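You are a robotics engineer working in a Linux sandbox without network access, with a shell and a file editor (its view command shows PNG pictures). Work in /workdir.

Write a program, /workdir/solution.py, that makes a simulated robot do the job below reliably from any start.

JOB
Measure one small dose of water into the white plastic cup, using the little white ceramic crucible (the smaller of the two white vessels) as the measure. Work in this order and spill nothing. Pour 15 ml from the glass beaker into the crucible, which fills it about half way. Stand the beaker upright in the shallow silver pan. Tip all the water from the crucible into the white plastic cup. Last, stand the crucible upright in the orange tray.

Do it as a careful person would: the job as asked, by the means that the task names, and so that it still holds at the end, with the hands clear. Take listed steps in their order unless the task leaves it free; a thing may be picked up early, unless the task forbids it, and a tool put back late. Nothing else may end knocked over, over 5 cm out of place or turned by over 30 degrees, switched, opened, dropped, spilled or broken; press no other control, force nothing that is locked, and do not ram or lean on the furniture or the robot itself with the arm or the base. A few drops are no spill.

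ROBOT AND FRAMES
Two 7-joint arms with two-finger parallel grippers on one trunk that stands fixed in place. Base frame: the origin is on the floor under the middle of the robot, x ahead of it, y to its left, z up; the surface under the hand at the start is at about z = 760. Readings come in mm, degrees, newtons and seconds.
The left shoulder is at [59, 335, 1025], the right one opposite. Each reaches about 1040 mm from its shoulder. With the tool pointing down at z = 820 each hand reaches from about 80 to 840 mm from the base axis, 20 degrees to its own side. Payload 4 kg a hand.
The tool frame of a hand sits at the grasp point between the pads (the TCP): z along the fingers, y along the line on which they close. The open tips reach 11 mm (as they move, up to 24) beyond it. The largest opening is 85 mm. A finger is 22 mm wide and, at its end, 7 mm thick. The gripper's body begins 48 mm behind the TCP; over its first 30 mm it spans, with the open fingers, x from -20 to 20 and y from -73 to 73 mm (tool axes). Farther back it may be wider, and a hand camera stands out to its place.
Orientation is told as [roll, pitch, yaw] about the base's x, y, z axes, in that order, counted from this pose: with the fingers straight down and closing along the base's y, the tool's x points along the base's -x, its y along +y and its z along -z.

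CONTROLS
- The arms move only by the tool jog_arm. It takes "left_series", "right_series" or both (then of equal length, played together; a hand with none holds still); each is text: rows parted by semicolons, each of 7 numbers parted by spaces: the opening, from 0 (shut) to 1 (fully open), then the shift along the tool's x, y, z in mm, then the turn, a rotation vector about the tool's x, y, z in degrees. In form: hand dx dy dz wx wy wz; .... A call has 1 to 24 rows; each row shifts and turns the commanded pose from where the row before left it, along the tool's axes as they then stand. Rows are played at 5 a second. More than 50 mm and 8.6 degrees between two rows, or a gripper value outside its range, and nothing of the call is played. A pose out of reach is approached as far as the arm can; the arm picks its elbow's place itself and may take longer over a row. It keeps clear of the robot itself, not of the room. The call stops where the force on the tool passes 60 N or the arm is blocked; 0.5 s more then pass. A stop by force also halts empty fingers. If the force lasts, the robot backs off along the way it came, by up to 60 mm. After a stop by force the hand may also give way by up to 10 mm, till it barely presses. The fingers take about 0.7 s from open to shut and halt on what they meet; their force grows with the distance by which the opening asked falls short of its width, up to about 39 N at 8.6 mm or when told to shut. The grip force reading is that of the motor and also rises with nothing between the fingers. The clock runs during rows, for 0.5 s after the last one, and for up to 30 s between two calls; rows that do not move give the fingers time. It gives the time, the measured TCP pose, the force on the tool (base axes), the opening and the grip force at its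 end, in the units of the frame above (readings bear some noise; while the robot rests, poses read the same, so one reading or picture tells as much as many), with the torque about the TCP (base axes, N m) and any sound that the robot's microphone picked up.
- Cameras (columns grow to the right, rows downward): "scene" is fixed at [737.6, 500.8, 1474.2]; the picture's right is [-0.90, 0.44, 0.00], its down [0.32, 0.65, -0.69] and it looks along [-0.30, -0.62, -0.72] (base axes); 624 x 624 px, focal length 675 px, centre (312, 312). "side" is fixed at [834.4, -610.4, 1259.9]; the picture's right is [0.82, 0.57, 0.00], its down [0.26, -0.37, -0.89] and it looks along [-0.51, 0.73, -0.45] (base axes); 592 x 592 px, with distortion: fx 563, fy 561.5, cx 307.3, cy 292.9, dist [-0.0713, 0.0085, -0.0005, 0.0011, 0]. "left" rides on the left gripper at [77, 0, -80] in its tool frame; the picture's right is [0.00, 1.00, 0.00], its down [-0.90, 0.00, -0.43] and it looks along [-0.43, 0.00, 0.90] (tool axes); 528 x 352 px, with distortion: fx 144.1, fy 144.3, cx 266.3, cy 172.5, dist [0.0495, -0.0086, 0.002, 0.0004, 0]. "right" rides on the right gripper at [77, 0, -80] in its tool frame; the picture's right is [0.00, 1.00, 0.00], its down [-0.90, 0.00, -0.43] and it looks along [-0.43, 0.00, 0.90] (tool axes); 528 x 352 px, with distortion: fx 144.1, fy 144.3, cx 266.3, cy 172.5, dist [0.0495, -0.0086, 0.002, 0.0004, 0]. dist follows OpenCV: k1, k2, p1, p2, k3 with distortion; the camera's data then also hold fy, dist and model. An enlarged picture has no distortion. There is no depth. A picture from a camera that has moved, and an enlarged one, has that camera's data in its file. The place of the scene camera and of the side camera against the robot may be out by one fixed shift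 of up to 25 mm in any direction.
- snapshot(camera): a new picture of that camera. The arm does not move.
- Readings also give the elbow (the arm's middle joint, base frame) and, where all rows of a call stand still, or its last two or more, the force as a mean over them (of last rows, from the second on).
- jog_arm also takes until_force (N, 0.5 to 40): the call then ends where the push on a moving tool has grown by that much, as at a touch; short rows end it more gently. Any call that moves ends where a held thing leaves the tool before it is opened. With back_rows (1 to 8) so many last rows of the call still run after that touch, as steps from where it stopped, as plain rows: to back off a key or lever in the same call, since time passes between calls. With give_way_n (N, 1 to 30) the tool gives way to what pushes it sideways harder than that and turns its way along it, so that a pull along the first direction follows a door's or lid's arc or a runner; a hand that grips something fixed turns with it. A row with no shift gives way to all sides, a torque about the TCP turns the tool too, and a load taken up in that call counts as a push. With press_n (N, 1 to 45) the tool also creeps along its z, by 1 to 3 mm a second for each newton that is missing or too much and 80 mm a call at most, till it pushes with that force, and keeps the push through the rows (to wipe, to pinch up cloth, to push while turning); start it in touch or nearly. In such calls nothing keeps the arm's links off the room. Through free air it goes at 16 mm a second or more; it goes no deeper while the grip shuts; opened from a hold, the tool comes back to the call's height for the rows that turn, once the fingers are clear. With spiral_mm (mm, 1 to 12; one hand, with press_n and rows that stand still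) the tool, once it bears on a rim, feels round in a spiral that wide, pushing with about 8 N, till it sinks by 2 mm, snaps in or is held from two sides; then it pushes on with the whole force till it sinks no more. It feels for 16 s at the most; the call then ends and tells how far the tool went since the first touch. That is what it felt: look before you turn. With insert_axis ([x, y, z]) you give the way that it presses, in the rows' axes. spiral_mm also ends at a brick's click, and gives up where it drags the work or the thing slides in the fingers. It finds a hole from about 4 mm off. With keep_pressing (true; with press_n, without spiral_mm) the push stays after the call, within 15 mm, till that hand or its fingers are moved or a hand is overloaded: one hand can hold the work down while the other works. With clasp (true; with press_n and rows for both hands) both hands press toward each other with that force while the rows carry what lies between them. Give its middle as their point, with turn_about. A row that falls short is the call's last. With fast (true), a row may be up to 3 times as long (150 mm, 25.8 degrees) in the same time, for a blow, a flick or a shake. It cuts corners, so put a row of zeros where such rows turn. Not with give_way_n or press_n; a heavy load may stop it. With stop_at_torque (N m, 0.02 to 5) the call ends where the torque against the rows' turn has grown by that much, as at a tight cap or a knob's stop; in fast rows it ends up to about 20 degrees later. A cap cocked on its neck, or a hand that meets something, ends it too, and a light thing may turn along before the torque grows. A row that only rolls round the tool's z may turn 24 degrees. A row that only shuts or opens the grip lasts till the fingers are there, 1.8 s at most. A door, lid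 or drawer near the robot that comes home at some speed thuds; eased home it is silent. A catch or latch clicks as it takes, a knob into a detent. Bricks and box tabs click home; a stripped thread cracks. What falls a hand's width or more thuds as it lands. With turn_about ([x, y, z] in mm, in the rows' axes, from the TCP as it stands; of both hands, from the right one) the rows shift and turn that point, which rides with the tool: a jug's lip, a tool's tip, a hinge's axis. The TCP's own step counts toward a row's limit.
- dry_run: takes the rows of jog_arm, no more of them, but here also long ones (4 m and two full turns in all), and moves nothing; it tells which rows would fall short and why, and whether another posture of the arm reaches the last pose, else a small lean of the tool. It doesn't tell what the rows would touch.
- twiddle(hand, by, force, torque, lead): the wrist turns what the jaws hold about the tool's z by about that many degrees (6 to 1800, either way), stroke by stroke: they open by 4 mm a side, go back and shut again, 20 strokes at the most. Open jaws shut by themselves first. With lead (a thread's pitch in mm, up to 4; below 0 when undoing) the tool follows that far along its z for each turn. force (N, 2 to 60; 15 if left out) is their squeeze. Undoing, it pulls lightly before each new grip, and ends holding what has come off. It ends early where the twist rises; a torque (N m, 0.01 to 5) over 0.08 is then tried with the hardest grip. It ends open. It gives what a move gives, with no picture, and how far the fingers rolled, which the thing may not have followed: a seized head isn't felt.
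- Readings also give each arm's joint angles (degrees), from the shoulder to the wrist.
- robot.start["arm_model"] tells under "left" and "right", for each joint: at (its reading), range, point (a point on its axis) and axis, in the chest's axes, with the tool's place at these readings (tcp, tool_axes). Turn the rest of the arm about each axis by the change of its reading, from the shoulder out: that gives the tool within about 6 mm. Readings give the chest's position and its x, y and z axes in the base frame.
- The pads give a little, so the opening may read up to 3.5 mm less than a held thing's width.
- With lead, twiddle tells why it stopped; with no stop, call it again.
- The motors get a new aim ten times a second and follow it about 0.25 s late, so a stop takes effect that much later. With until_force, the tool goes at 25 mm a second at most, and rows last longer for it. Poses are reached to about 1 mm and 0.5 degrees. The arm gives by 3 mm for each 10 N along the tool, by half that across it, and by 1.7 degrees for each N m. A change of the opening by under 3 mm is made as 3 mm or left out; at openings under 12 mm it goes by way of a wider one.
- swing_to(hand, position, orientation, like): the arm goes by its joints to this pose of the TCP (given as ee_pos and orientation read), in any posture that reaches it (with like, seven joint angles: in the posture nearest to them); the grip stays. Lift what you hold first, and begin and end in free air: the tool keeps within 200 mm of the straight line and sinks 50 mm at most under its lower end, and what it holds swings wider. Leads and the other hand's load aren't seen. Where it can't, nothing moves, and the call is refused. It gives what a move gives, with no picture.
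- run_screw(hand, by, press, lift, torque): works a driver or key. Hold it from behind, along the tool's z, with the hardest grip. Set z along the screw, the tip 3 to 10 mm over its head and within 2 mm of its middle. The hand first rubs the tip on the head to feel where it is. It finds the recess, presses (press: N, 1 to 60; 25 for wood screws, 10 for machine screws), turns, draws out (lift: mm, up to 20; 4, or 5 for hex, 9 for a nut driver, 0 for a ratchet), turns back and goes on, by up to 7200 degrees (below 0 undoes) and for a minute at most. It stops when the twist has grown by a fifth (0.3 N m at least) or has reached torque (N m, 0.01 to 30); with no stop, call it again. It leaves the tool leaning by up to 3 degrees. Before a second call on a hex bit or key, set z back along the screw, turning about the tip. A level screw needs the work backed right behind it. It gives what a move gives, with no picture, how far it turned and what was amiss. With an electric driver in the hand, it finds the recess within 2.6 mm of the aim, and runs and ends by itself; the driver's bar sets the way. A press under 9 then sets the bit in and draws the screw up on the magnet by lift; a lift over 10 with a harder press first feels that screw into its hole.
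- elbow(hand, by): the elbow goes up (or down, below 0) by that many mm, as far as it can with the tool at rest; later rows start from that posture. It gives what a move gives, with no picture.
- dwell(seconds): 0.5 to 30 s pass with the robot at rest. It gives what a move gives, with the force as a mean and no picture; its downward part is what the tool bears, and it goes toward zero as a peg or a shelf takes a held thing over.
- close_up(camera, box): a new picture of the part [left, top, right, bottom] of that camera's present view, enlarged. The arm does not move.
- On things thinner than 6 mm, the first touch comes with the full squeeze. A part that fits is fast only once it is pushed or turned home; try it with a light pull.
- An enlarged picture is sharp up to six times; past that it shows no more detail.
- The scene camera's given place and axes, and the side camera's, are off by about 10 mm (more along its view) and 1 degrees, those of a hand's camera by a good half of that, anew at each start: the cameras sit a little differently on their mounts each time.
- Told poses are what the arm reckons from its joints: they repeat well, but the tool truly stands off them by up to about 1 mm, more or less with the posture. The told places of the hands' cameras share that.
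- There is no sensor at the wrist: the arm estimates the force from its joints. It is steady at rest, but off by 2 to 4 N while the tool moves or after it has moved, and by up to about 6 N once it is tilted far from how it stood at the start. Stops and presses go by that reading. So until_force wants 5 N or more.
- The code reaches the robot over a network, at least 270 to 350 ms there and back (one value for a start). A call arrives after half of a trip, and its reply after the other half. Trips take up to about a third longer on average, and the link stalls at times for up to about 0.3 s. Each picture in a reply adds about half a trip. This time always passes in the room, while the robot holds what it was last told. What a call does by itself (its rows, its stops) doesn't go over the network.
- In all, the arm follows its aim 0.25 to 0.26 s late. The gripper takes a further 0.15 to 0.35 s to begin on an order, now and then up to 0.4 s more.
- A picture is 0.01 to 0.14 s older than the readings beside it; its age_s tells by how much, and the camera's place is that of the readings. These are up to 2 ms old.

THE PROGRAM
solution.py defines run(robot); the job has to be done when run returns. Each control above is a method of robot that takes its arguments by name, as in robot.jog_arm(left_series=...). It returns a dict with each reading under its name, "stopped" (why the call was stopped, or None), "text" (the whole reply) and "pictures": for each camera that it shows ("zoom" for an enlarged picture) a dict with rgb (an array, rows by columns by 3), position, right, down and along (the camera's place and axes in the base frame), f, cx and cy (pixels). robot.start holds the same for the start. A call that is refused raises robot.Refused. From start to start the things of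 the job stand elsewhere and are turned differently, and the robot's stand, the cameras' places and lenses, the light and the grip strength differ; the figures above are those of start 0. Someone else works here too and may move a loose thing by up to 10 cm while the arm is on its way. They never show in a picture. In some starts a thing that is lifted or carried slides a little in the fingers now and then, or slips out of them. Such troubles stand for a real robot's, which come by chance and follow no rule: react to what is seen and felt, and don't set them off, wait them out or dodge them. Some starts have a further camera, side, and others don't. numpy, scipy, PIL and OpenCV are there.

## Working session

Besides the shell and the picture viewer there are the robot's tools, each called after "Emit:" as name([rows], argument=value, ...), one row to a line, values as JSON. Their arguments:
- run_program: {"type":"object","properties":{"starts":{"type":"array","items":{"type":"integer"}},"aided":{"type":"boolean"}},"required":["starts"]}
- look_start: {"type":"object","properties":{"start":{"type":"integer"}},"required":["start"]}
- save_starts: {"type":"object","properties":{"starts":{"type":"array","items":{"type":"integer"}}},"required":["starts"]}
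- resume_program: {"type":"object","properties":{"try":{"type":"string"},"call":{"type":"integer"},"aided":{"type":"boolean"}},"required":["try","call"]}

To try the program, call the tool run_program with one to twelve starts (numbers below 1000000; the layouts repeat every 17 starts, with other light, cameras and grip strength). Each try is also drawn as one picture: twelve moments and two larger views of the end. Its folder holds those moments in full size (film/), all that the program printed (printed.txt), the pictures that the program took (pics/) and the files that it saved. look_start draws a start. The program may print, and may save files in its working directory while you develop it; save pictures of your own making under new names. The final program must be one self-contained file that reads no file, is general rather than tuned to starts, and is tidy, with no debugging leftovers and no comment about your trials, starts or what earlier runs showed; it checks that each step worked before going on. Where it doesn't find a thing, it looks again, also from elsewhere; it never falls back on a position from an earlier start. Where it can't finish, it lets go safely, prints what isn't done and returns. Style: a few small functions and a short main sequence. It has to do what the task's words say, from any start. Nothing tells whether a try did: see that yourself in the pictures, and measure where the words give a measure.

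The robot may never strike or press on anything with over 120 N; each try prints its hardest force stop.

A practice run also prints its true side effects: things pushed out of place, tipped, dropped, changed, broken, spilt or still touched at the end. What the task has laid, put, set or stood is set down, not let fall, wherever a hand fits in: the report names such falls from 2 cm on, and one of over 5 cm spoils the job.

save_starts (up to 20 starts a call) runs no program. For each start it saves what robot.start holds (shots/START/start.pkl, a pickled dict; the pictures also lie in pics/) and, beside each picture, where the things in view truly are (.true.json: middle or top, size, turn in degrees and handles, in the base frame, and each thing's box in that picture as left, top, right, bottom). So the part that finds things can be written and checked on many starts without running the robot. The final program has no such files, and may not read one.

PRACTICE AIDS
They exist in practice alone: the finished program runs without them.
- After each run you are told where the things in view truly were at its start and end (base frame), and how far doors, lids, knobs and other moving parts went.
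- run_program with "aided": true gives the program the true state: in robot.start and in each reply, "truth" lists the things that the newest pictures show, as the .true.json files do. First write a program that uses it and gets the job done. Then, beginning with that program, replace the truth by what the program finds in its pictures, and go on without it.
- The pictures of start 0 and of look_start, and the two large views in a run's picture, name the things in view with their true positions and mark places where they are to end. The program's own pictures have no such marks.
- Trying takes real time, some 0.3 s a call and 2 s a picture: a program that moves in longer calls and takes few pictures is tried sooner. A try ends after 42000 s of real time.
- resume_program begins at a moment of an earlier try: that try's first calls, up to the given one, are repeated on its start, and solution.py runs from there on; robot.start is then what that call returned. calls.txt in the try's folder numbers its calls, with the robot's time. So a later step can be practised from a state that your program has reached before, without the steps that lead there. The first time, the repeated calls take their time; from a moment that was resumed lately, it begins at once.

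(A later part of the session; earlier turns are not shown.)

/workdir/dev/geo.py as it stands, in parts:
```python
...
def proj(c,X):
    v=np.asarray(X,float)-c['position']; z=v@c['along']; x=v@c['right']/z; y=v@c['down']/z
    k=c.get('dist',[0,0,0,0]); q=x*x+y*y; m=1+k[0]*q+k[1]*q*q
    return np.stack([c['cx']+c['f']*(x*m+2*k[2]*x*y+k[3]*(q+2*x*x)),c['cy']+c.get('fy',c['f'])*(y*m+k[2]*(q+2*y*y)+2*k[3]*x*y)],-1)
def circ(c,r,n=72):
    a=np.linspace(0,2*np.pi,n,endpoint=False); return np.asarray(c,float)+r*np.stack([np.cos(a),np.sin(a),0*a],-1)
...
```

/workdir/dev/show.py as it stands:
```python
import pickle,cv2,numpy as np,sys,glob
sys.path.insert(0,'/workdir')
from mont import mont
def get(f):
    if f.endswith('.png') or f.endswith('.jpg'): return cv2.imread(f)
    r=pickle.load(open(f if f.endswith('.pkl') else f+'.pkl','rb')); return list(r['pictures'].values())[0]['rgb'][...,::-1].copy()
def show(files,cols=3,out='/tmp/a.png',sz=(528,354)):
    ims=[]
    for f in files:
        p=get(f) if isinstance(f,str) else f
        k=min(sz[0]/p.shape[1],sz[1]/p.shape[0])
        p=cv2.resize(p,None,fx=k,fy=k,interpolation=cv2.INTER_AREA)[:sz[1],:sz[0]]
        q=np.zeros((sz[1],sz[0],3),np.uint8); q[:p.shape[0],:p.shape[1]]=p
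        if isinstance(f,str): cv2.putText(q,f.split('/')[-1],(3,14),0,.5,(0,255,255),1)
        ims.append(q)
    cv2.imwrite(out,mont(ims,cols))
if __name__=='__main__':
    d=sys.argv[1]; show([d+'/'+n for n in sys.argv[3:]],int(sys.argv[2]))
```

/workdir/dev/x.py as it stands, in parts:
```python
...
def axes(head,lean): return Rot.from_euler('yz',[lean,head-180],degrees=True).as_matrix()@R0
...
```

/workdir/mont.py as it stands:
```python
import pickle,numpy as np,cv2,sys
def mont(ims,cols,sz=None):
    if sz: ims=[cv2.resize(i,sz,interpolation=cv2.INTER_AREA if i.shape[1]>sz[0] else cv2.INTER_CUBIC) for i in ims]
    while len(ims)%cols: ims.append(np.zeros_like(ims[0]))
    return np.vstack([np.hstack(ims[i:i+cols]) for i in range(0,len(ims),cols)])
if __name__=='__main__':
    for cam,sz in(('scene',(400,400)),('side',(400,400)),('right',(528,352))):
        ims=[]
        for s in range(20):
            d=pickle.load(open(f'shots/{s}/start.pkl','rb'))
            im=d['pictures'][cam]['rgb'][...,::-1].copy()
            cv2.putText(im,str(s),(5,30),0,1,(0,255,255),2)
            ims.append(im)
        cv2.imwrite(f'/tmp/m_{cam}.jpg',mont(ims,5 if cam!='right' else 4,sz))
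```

Emit:
run_program(starts=[17,34,51,68], aided=true)

```text
start 17: the program ran to its end; ended at 79 s after 38 calls; force stops 0; side effects: none; picture: runs/007_start17/film.png
truly, at the start (base frame, mm): lab beaker middle [431.0, -39.0, 807.0], turned 10.0 degrees; crucible middle [468.0, 62.0, 780.0], turned -9.0 degrees; weighing pan middle [442.0, -208.0, 768.0], turned -159.0 degrees; plastic cup middle [671.0, 214.0, 790.0], turned 135.0 degrees; small sample tray middle [690.0, 36.0, 772.0], turned -50.0 degrees; bench cloth middle [363.0, 618.0, 901.0], its own corners [[250.0, 707.0, 901.0], [271.0, 511.0, 901.0], [469.0, 532.0, 901.0], [447.0, 728.0, 901.0]], 100% lying open
truly, at the end (base frame, mm): lab beaker middle [432.0, -39.0, 807.0], turned 10.0 degrees; crucible middle [468.0, 62.0, 780.0], turned -9.0 degrees; weighing pan middle [442.0, -208.0, 768.0], turned -159.0 degrees; plastic cup middle [671.0, 214.0, 790.0], turned 135.0 degrees; small sample tray middle [690.0, 36.0, 772.0], turned -50.0 degrees; keyboard middle [510.0, -540.0, 773.0], turned -87.0 degrees
1.4, -5.1]
38.0 right [420.  62. 898.   0.  30.] err [-0.8 -0.1  0.8] [ 0.1  0.2 -0. ] None [86.4, 34.0, 35.6, 104.3, 12.4, 30.9, -68.3] w 70.0 24.5 [-0.7, -1.7, -1.1]
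carried 66.16689348220825
40.2 right [330.  62. 900.   0.  30.] err [-0.4 -0.2  0.7] [ 0.1  0.2 -0. ] None [101.1, 31.1, 39.2, 110.7, 16.2, 33.4, -80.9] w 70.0 24.0 [0.5, -0.2, -1.7]
42.8 right [420.  62. 898.   0.  30.] err [0.  0.  0.3] [ 0.1  0.1 -0. ] None [85.3, 33.8, 34.1, 104.2, 13.9, 31.0, -69.5] w 70.0 23.7 [-3.0, -1.5, -2.3]
47.4 right [419.  62. 833.   0. -19.] err [-0.1 -0.5  0.5] [0.13 0.2  0.09] None [42.2, 51.8, 3.9, 68.5, -15.5, 75.1, -33.5] w 70.0 23.9 [0.0, 0.1, -2.0]
ready 124.89759755134583
50.5 right [418.7  62.  834.    0.  -17. ] err [-0.7 -0.2  0.9] [-0.07  0.1   0.1 ] None [43.2, 50.6, 4.3, 70.2, -14.7, 73.0, -34.2] w 70.0 23.3 [1.6, -0.2, -4.1]
poured 175.4073829650879
52.3 right [417.8  62.  843.8   0.  -10. ] err [-0.3  0.1  0.7] [ 0.  -0.1  0. ] None [46.7, 46.0, 6.1, 76.4, -12.2, 65.8, -36.4] w 70.0 23.6 [0.2, -0.4, -4.0]
55.6 right [426.   62.  885.2   0.   30. ] err [-0.1 -0.5  0.7] [-0.15  0.2  -0.09] None [83.7, 35.2, 32.9, 104.3, 14.8, 29.5, -70.4] w 70.0 23.4 [-0.6, -0.4, -1.5]
back 248.96521949768066
57.8 right [330.  62. 900.   0.  30.] err [ 0.  -0.1  1.1] [-0.05  0.1  -0.09] None [100.3, 30.8, 38.0, 110.4, 17.2, 33.9, -81.7] w 70.0 24.2 [1.1, -1.3, -2.0]
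65.6 right [431. -39. 898. 190.  30.] err [0.5 0.3 0.5] [ 0.1 -0.1  0. ] None [6.1, 70.9, -77.5, 61.6, 42.2, 105.3, 121.6] w 70.0 24.0 [-0.6, -0.3, -3.7]
68.0 right [431. -39. 828. 190.  30.] err [ 0.2 -0.4  0.9] [-0.  -0.1 -0. ] None [5.3, 76.3, -75.3, 65.3, 46.0, 99.0, 121.9] w 70.0 24.0 [-0.8, -0.4, -0.9]
70.4 right [431. -39. 828. 190.  30.] err [ 0.1 -0.4  0.9] [-0.  -0.1 -0. ] None [5.2, 76.3, -75.3, 65.4, 46.0, 98.9, 121.9] w 85.1 0.0 [-1.0, -0.4, 0.4]
71.8 right [470.4 -32.1 897.3 190.   30. ] err [ 0.  -0.1  1.5] [-0.1 -0.1 -0. ] None [9.8, 72.4, -75.2, 49.7, 44.1, 110.2, 128.4] w 85.1 0.0 [0.2, -0.7, -2.0]
74.7 right [ 400. -250.  940.  180.    0.] err [ 0.5 -0.6  1.4] [-0.1 -0.2 -0. ] None [-40.0, 49.6, -94.7, 111.4, 50.7, 79.6, 110.6] w 85.1 0.0 [0.9, 0.9, -1.8]
76.3 left [431. 110. 880.  90. -40.] err [-1.7  0.3 -1. ] [-0.07  0.2   0.15] None [2.5, 30.3, -0.8, 119.6, -60.6, 46.6, -43.3] w 85.1 0.1 [0.7, 3.0, 0.5]
78.0 left [468.  72. 900.  90. -45.] err [-1.4  0.7 -0.6] [ 0.33  0.2  -0.07] None [3.6, 33.3, -2.5, 111.9, -62.2, 50.8, -47.3] w 85.1 0.1 [0.0, 0.6, -1.6]
end 302.77830481529236

start 34: the program ran to its end; ended at 83 s after 38 calls; force stops 0; side effects: none; picture: runs/007_start34/film.png
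truly, at the start (base frame, mm): lab beaker middle [431.0, -39.0, 807.0], turned 10.0 degrees; crucible middle [468.0, 62.0, 780.0], turned -9.0 degrees; weighing pan middle [442.0, -208.0, 768.0], turned -159.0 degrees; plastic cup middle [671.0, 214.0, 790.0], turned 135.0 degrees; small sample tray middle [690.0, 36.0, 772.0], turned -51.0 degrees
truly, at the end (base frame, mm): lab beaker middle [432.0, -39.0, 807.0], turned 10.0 degrees; crucible middle [468.0, 62.0, 780.0], turned -9.0 degrees; weighing pan middle [442.0, -208.0, 768.0], turned -159.0 degrees; plastic cup middle [671.0, 214.0, 790.0], turned 135.0 degrees; small sample tray middle [690.0, 36.0, 772.0], turned -51.0 degrees; keyboard middle [510.0, -540.0, 773.0], turned -87.0 degrees
, -0.5, -3.4]
39.4 right [420.  62. 898.   0.  30.] err [0.4 0.1 0.7] [-0.1   0.    0.17] None [88.2, 35.0, 39.0, 103.9, 7.6, 30.9, -64.0] w 70.0 28.4 [-0.3, -0.3, -3.8]
carried 69.31900668144226
41.6 right [330.  62. 900.   0.  30.] err [ 0.6 -0.6  0.9] [0.05 0.   0.09] None [104.2, 32.4, 44.4, 110.7, 10.0, 32.8, -75.0] w 70.0 28.9 [0.1, -1.2, -2.7]
44.4 right [420.  62. 898.   0.  30.] err [ 0.3 -0.1 -0.3] [0.15 0.   0.09] None [88.0, 34.9, 38.7, 104.2, 7.9, 30.5, -64.2] w 70.0 29.1 [-0.9, 1.0, -2.9]
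49.0 right [419.  62. 833.   0. -19.] err [0.4 0.1 0.1] [-0.26  0.2  -0.19] None [44.6, 52.1, 8.7, 68.1, -18.7, 76.2, -31.1] w 70.0 28.7 [-1.1, -0.6, -2.3]
ready 135.86802792549133
53.5 right [418.8  62.  833.5   0.  -18. ] err [ 0.5 -0.4  0.7] [-0.06 -0.1  -0.19] None [44.8, 51.5, 8.6, 68.9, -18.4, 75.3, -31.2] w 70.0 28.7 [-0.4, -1.1, -3.5]
poured 203.93960404396057
55.5 right [417.8  62.  843.8   0.  -10. ] err [ 1.1 -0.1  1.1] [0.22 0.1  0.1 ] None [49.2, 46.0, 10.8, 76.7, -15.8, 66.1, -33.7] w 70.0 28.7 [-1.8, -1.8, -2.3]
58.8 right [426.   62.  885.2   0.   30. ] err [ 0.4 -0.3  0. ] [-0.1 -0.  -0. ] None [86.0, 36.1, 36.8, 104.3, 9.2, 29.0, -65.3] w 70.0 28.9 [-1.7, 0.1, -3.6]
back 278.00899600982666
61.1 right [330.  62. 900.   0.  30.] err [0.9 0.  1. ] [-0.  0.  0.] None [103.1, 32.0, 42.8, 110.5, 11.7, 33.2, -76.4] w 70.0 28.6 [-1.6, 0.6, -1.8]
69.0 right [431. -39. 898. 190.  30.] err [1.2 0.5 0.1] [-0.05  0.   -0.09] None [6.3, 69.9, -75.1, 61.5, 40.4, 104.3, 123.1] w 70.0 28.3 [0.1, 1.4, -2.5]
71.5 right [431. -39. 828. 190.  30.] err [ 1.2 -0.3  0.5] [-0.1  0.   0. ] None [5.6, 75.3, -73.0, 65.1, 44.2, 98.0, 123.3] w 70.0 28.8 [-2.7, -0.9, -1.4]
74.0 right [431. -39. 828. 190.  30.] err [ 1.1 -0.2  0.5] [-0.1 -0.1 -0. ] None [5.5, 75.3, -73.0, 65.2, 44.2, 97.9, 123.3] w 85.2 0.0 [-3.1, -0.7, 0.3]
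75.4 right [470.4 -32.1 897.3 190.   30. ] err [ 0.7 -0.   1.1] [-0.2  0.   0. ] None [10.0, 71.6, -72.9, 49.5, 42.3, 109.5, 129.4] w 85.2 0.0 [-0.4, 0.2, -2.4]
78.3 right [ 400. -250.  940.  180.    0.] err [1.2 0.1 0.4] [ 0.  -0.3  0. ] None [-40.1, 47.4, -92.3, 111.4, 49.2, 77.2, 112.5] w 85.2 0.1 [-1.0, 0.0, -0.6]
80.0 left [431. 110. 880.  90. -40.] err [-1.3  0.   1.2] [ 0.01  0.2  -0.23] None [-2.6, 30.4, -7.7, 119.2, -57.5, 44.0, -46.8] w 85.2 0.1 [-0.8, -0.6, -1.3]
82.0 left [468.  72. 900.  90. -45.] err [-1.4 -0.3  1.2] [ 0.09 -0.1  -0.21] None [-1.4, 33.6, -9.5, 111.9, -59.5, 47.6, -49.7] w 85.2 0.1 [-0.2, 1.2, -0.8]
end 340.4832720756531

start 51: the program ran to its end; ended at 85 s after 38 calls; force stops 0; side effects: spilled 3 ml or g; something was spilt; picture: runs/007_start51/film.png
truly, at the start (base frame, mm): lab beaker middle [431.0, -39.0, 807.0], turned 10.0 degrees; crucible middle [468.0, 62.0, 780.0], turned -9.0 degrees; weighing pan middle [442.0, -208.0, 768.0], turned -159.0 degrees; plastic cup middle [671.0, 214.0, 790.0], turned 135.0 degrees; small sample tray middle [690.0, 36.0, 772.0], turned -51.0 degrees
truly, at the end (base frame, mm): lab beaker middle [432.0, -38.0, 807.0], turned 7.0 degrees; crucible middle [468.0, 62.0, 780.0], turned -9.0 degrees; weighing pan middle [442.0, -208.0, 768.0], turned -159.0 degrees; plastic cup middle [671.0, 214.0, 790.0], turned 135.0 degrees; small sample tray middle [690.0, 36.0, 772.0], turned -51.0 degrees; keyboard middle [510.0, -540.0, 773.0], turned -87.0 degrees
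23.6 [0.2, 1.6, -4.5]
carried 69.42744660377502
41.9 right [330.  62. 900.   0.  30.] err [ 0.5 -0.7  0.6] [-0.1   0.   -0.35] None [104.2, 32.5, 44.4, 110.6, 9.9, 33.0, -74.4] w 70.0 24.0 [0.3, 1.3, -3.7]
44.8 right [420.  62. 898.   0.  30.] err [0.8 0.6 0.7] [ 0.35 -0.1  -0.09] None [87.9, 34.8, 38.7, 104.2, 7.7, 30.5, -63.7] w 70.0 23.7 [-1.1, 1.3, -3.7]
49.4 right [412.  62. 833.   0. -19.] err [-0.   0.2  0.5] [ 0.07  0.3  -0.09] None [45.2, 51.2, 8.9, 70.0, -19.2, 75.0, -31.0] w 70.0 23.9 [1.1, -1.4, -2.8]
ready 140.07788395881653
55.4 right [411.8  62.  833.5   0.  -18. ] err [0.7 0.6 1. ] [-0.2  0.3  0. ] None [45.8, 50.7, 9.1, 70.6, -18.7, 74.2, -31.6] w 70.0 23.9 [0.6, -0.9, -4.2]
poured 242.07991790771484
57.4 right [410.8  62.  843.8   0.  -10. ] err [-0.3  0.5  0.7] [-0.08  0.1   0.1 ] None [50.3, 45.5, 11.3, 77.9, -16.0, 65.7, -34.1] w 70.0 24.3 [1.8, -0.1, -4.9]
60.9 right [419.   62.  885.2   0.   30. ] err [ 0.1 -0.1  0.1] [ 0.1 -0.2  0. ] None [87.0, 35.8, 37.1, 105.0, 9.0, 28.9, -65.7] w 70.0 22.9 [-0.7, 1.7, -4.6]
back 315.1548070907593
63.1 right [330.  62. 900.   0.  30.] err [-0.6  0.   0.1] [ 0.1  0.3 -0. ] None [104.0, 32.3, 43.5, 110.8, 11.5, 32.7, -76.7] w 70.0 23.6 [1.0, 1.6, -4.4]
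71.1 right [431. -39. 898. 190.  30.] err [0.6 0.9 0.9] [-0.1  0.1  0. ] None [6.5, 69.3, -73.9, 61.3, 39.5, 104.0, 123.5] w 70.0 23.5 [0.4, -0.9, -3.0]
73.6 right [431. -39. 828. 190.  30.] err [-0.1 -0.1  5.4] [-0.  -0.2 -0. ] None [5.9, 73.7, -71.0, 65.3, 42.3, 97.2, 124.1] w 70.0 23.2 [-0.7, -1.7, 10.2]
SHORT chest axes: [[1.0, 0.0, 0.0002], [0.0, 1.0, 0.0], [-0.0002, 0.0, 1.0]]
75.7 right [431. -39. 828. 190.  30.] err [ 0.3  0.2 -4.9] [ 0.    0.2  -0.17] None [6.0, 74.7, -70.6, 65.2, 42.7, 96.7, 124.5] w 85.2 0.0 [0.2, -0.9, -0.6]
SHORT chest axes: [[1.0, 0.0, 0.0], [0.0, 1.0, 0.0], [0.0, 0.0, 1.0]]
77.3 right [470.4 -32.1 897.3 190.   30. ] err [-0.1  0.5  0.2] [ 0.05 -0.3  -0.09] None [10.2, 71.3, -72.1, 49.9, 41.9, 109.0, 129.6] w 85.2 0.2 [1.1, -1.1, -1.0]
80.3 right [ 400. -250.  940.  180.    0.] err [-1.  -0.3  0.3] [ 0.  -0.4  0.1] None [-40.6, 45.3, -90.6, 111.9, 47.6, 75.1, 114.1] w 85.2 0.1 [0.7, 1.2, -1.2]
82.7 left [431. 110. 880.  90. -40.] err [0.4 1.  0.7] [ 0.26 -0.1   0.08] None [-9.6, 31.8, -17.0, 118.5, -52.6, 40.5, -50.6] w 85.2 0.0 [1.1, -0.8, 2.2]
84.5 left [468.  72. 900.  90. -45.] err [-0.1 -0.2  0.8] [0.34 0.1  0.14] None [-7.5, 34.9, -18.3, 111.2, -54.3, 43.7, -53.7] w 85.2 0.1 [-0.5, 1.7, 1.0]
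end 369.7422013282776

start 68: the program ran to its end; ended at 78 s after 38 calls; force stops 0; side effects: none; picture: runs/007_start68/film.png
truly, at the start (base frame, mm): lab beaker middle [431.0, -39.0, 807.0], turned 10.0 degrees; crucible middle [468.0, 62.0, 780.0], turned -9.0 degrees; weighing pan middle [442.0, -208.0, 768.0], turned -159.0 degrees; plastic cup middle [671.0, 214.0, 790.0], turned 135.0 degrees; small sample tray middle [690.0, 36.0, 772.0], turned -50.0 degrees
truly, at the end (base frame, mm): lab beaker middle [431.0, -39.0, 807.0], turned 10.0 degrees; crucible middle [468.0, 62.0, 780.0], turned -9.0 degrees; weighing pan middle [442.0, -208.0, 768.0], turned -159.0 degrees; plastic cup middle [671.0, 214.0, 790.0], turned 135.0 degrees; small sample tray middle [690.0, 36.0, 772.0], turned -50.0 degrees; keyboard middle [510.0, -540.0, 773.0], turned -87.0 degrees
, 0.8, -1.4]
37.4 right [420.  62. 898.   0.  30.] err [0.1 0.6 0.4] [ 0.1  0.2 -0. ] None [88.0, 34.8, 38.3, 104.2, 8.9, 30.5, -65.1] w 70.0 31.8 [-0.3, -2.4, -3.8]
carried 78.23432087898254
39.6 right [330.  62. 900.   0.  30.] err [-0.4 -0.3  0.8] [ 0.15  0.2  -0.09] None [104.0, 32.2, 43.7, 110.9, 11.2, 32.7, -76.1] w 70.0 31.6 [-2.1, -1.2, -3.8]
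42.2 right [420.  62. 898.   0.  30.] err [ 0.2 -0.1  0.1] [ 0.25  0.1  -0.09] None [87.7, 34.6, 38.0, 104.4, 9.1, 30.4, -65.1] w 70.0 32.1 [-0.3, 0.1, -3.8]
46.9 right [419.  62. 833.   0. -19.] err [0.4 0.2 0.6] [ 0.14  0.1  -0.19] None [44.0, 51.9, 7.7, 68.3, -18.3, 75.9, -31.3] w 70.0 31.9 [0.3, 0.5, -0.9]
ready 136.79104709625244
50.0 right [418.7  62.  834.    0.  -17. ] err [ 0.1 -0.1  0.4] [ 0.14 -0.1  -0.19] None [44.8, 50.7, 7.8, 70.3, -17.6, 73.5, -31.8] w 70.0 31.9 [-0.1, 0.3, -2.1]
poured 187.97180795669556
51.8 right [417.8  62.  843.8   0.  -10. ] err [-0.2  0.4  1. ] [ 0.1 -0.1  0. ] None [48.8, 46.0, 9.8, 76.5, -15.1, 66.4, -34.3] w 70.0 31.3 [-0.4, -1.0, -1.3]
55.1 right [426.   62.  885.2   0.   30. ] err [-0.3 -0.2  0.7] [-0.25  0.1  -0.09] None [85.8, 36.0, 36.2, 104.1, 10.3, 29.4, -66.5] w 70.0 31.2 [-1.9, 0.0, -3.3]
back 277.2920846939087
57.3 right [330.  62. 900.   0.  30.] err [ 0.  -0.2  1. ] [0. 0. 0.] None [102.8, 31.7, 42.0, 110.6, 12.8, 33.2, -77.5] w 70.0 32.0 [-2.0, -1.8, -2.9]
65.2 right [431. -39. 898. 190.  30.] err [-0.2  0.6  0.3] [ 0.1   0.   -0.35] None [6.2, 70.2, -76.1, 61.8, 41.1, 104.6, 122.6] w 70.0 31.1 [0.0, 1.2, -1.3]
67.6 right [431. -39. 828. 190.  30.] err [ 0.6 -0.5  0.3] [ 0.2  -0.1  -0.17] None [5.7, 75.2, -72.8, 65.2, 44.2, 98.0, 123.4] w 70.0 31.4 [-0.8, -0.3, 0.1]
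70.0 right [431. -39. 828. 190.  30.] err [ 0.5 -0.1  0.4] [ 0.1  -0.1  -0.17] None [5.7, 75.1, -72.8, 65.2, 44.2, 97.9, 123.4] w 85.2 0.0 [-0.8, 0.0, 1.3]
71.4 right [470.4 -32.1 897.3 190.   30. ] err [0.6 0.3 1. ] [-0.   -0.1  -0.17] None [10.1, 72.1, -74.0, 49.4, 43.4, 110.0, 129.1] w 85.2 0.1 [1.0, 1.0, 2.4]
74.2 right [ 400. -250.  940.  180.    0.] err [ 0.4 -0.1  0.7] [-0.2 -0.4 -0.2] None [-40.4, 47.7, -92.9, 111.6, 49.4, 77.4, 112.4] w 85.2 0.1 [-1.3, 1.5, -0.9]
76.0 left [431. 110. 880.  90. -40.] err [-0.8 -0.4 -1.6] [0. 0. 0.] None [-3.2, 31.0, -8.6, 119.3, -57.8, 43.3, -46.0] w 85.2 0.2 [1.4, -1.6, 0.9]
77.8 left [468.  72. 900.  90. -45.] err [-0.6 -0.9 -2.3] [ 0.16  0.2  -0.14] None [-1.6, 34.1, -10.0, 111.7, -59.2, 47.0, -49.7] w 85.2 0.1 [0.1, -1.2, 0.5]
end 330.7380893230438
```

```bash
cd /workdir; for d in $(ls -d runs/* | tail -4); do grep -v '^[0-9]' $d/printed.txt | tr '\n' ' '; echo; done; rm /tmp/a.png; python3 dev/show.py runs 4 $(for n in p1 wet lvl0 c1; do for d in $(ls runs | tail -4); do echo $d/$n; done; done)
```

```text
gripped 41.98336744308472 carried 66.16689348220825 ready 124.89759755134583 poured 175.4073829650879 back 248.96521949768066 end 302.77830481529236 
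gripped 42.92740273475647 carried 69.31900668144226 ready 135.86802792549133 poured 203.93960404396057 back 278.00899600982666 end 340.4832720756531 
gripped 41.42914056777954 carried 69.42744660377502 ready 140.07788395881653 poured 242.07991790771484 back 315.1548070907593 SHORT chest axes: [[1.0, 0.0, 0.0002], [0.0, 1.0, 0.0], [-0.0002, 0.0, 1.0]] SHORT chest axes: [[1.0, 0.0, 0.0], [0.0, 1.0, 0.0], [0.0, 0.0, 1.0]] end 369.7422013282776 
gripped 40.122233629226685 carried 78.23432087898254 ready 136.79104709625244 poured 187.97180795669556 back 277.2920846939087 end 330.7380893230438 
```

View /tmp/a.png

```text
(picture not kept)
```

```bash
cd /workdir
cat > dev/cal1.py <<'E'
import sys; sys.path.insert(0,'/workdir/dev')
from geo import *
from scipy.optimize import least_squares
from scipy.ndimage import map_coordinates
def L(f): return list(pickle.load(open(f+'.pkl','rb'))['pictures'].values())[0]
def hit(c,uv,z):
    d=c['along']+(uv[0]-c['cx'])/c['f']*c['right']+(uv[1]-c['cy'])/c['f']*c['down']; return c['position']+d*(z-c['position'][2])/d[2]
def polar(c,ctr,rs,im,n=120):
    uv=np.array([proj(c,circ(ctr,r,n)) for r in rs]); return map_coordinates(im,[uv[...,1],uv[...,0]],order=1,mode='nearest')
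if __name__=='__main__':
  from scipy.optimize import minimize
  ims=[]
  for s in(17,34,51,68):
    for n in('pre','post'):
        c=L(f'runs/007_start{s}/{n}'); im=c['rgb'].astype(float); g=cv2.GaussianBlur(im.mean(2),(0,0),1); bl=cv2.GaussianBlur(np.log((im[...,2]+5)/(im[...,0]+5)),(0,0),1)
        f=lambda p: np.mean(polar(c,[p[0],p[1],855],[p[2]-.6,p[2],p[2]+.6],g))
        p=min(([x,y,r] for x in np.arange(419,444,1.5) for y in np.arange(-51,-26,1.5) for r in(33.5,34.5,35.5)),key=f); p=minimize(f,p,method='Nelder-Mead').x
        # true camera offset from known centre
        def e(q): v=polar(c,[p[0]+q[2],p[1]+q[3],760+q[0]],[q[1]-.4,q[1]+.4],bl); return np.mean(v[1]-v[0])
        q=min(([h,r,x,y] for h in np.arange(42,58,2) for r in(33,) for x in np.arange(-4,4.1,.5) for y in np.arange(-4,4.1,.5)),key=e)
        q=minimize(lambda v:e([v[0],33,v[1],v[2]]),[q[0],q[2],q[3]],method='Nelder-Mead').x
        print(s,n,p.round(2),q.round(2),c['position'])
        v=c['rgb'][...,::-1].copy()
        for u in np.vstack([proj(c,circ([p[0],p[1],855],p[2],36)),proj(c,circ([p[0]+q[1],p[1]+q[2],760+q[0]],33,36))]): cv2.circle(v,tuple(np.round(u).astype(int)),1,(0,0,255),-1)
        ims.append(v[:,88:440])
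  from show import show
  show(ims,4,sz=(352,354))
E
python3 dev/cal1.py
```

```text
17 pre [433.7  -46.21  31.72] [38.52 -0.54 -0.41] [ 443.9  -37.3 1004.4]
17 post [433.96 -45.46  31.71] [34.15 -0.51 -0.33] [ 443.7  -37.2 1005.5]
34 pre [436.71 -38.22  34.7 ] [51.99  0.68  0.32] [ 445.1  -36.9 1004. ]
34 post [436.98 -37.71  34.73] [47.44  0.7   0.3 ] [ 444.7  -36.9 1005.6]
51 pre [429.71 -35.85  35.38] [55.02  0.7  -0.16] [ 443.5  -36.6 1004.6]
51 post [430.4  -34.94  35.26] [50.79  0.57 -0.29] [ 443.6  -36.8 1003.9]
68 pre [437.94 -43.11  35.11] [53.92  0.75  0.12] [ 443.4  -37.  1004. ]
68 post [437.72 -42.43  35.1 ] [48.63  0.69  0.08] [ 443.8  -36.7 1004.8]
```

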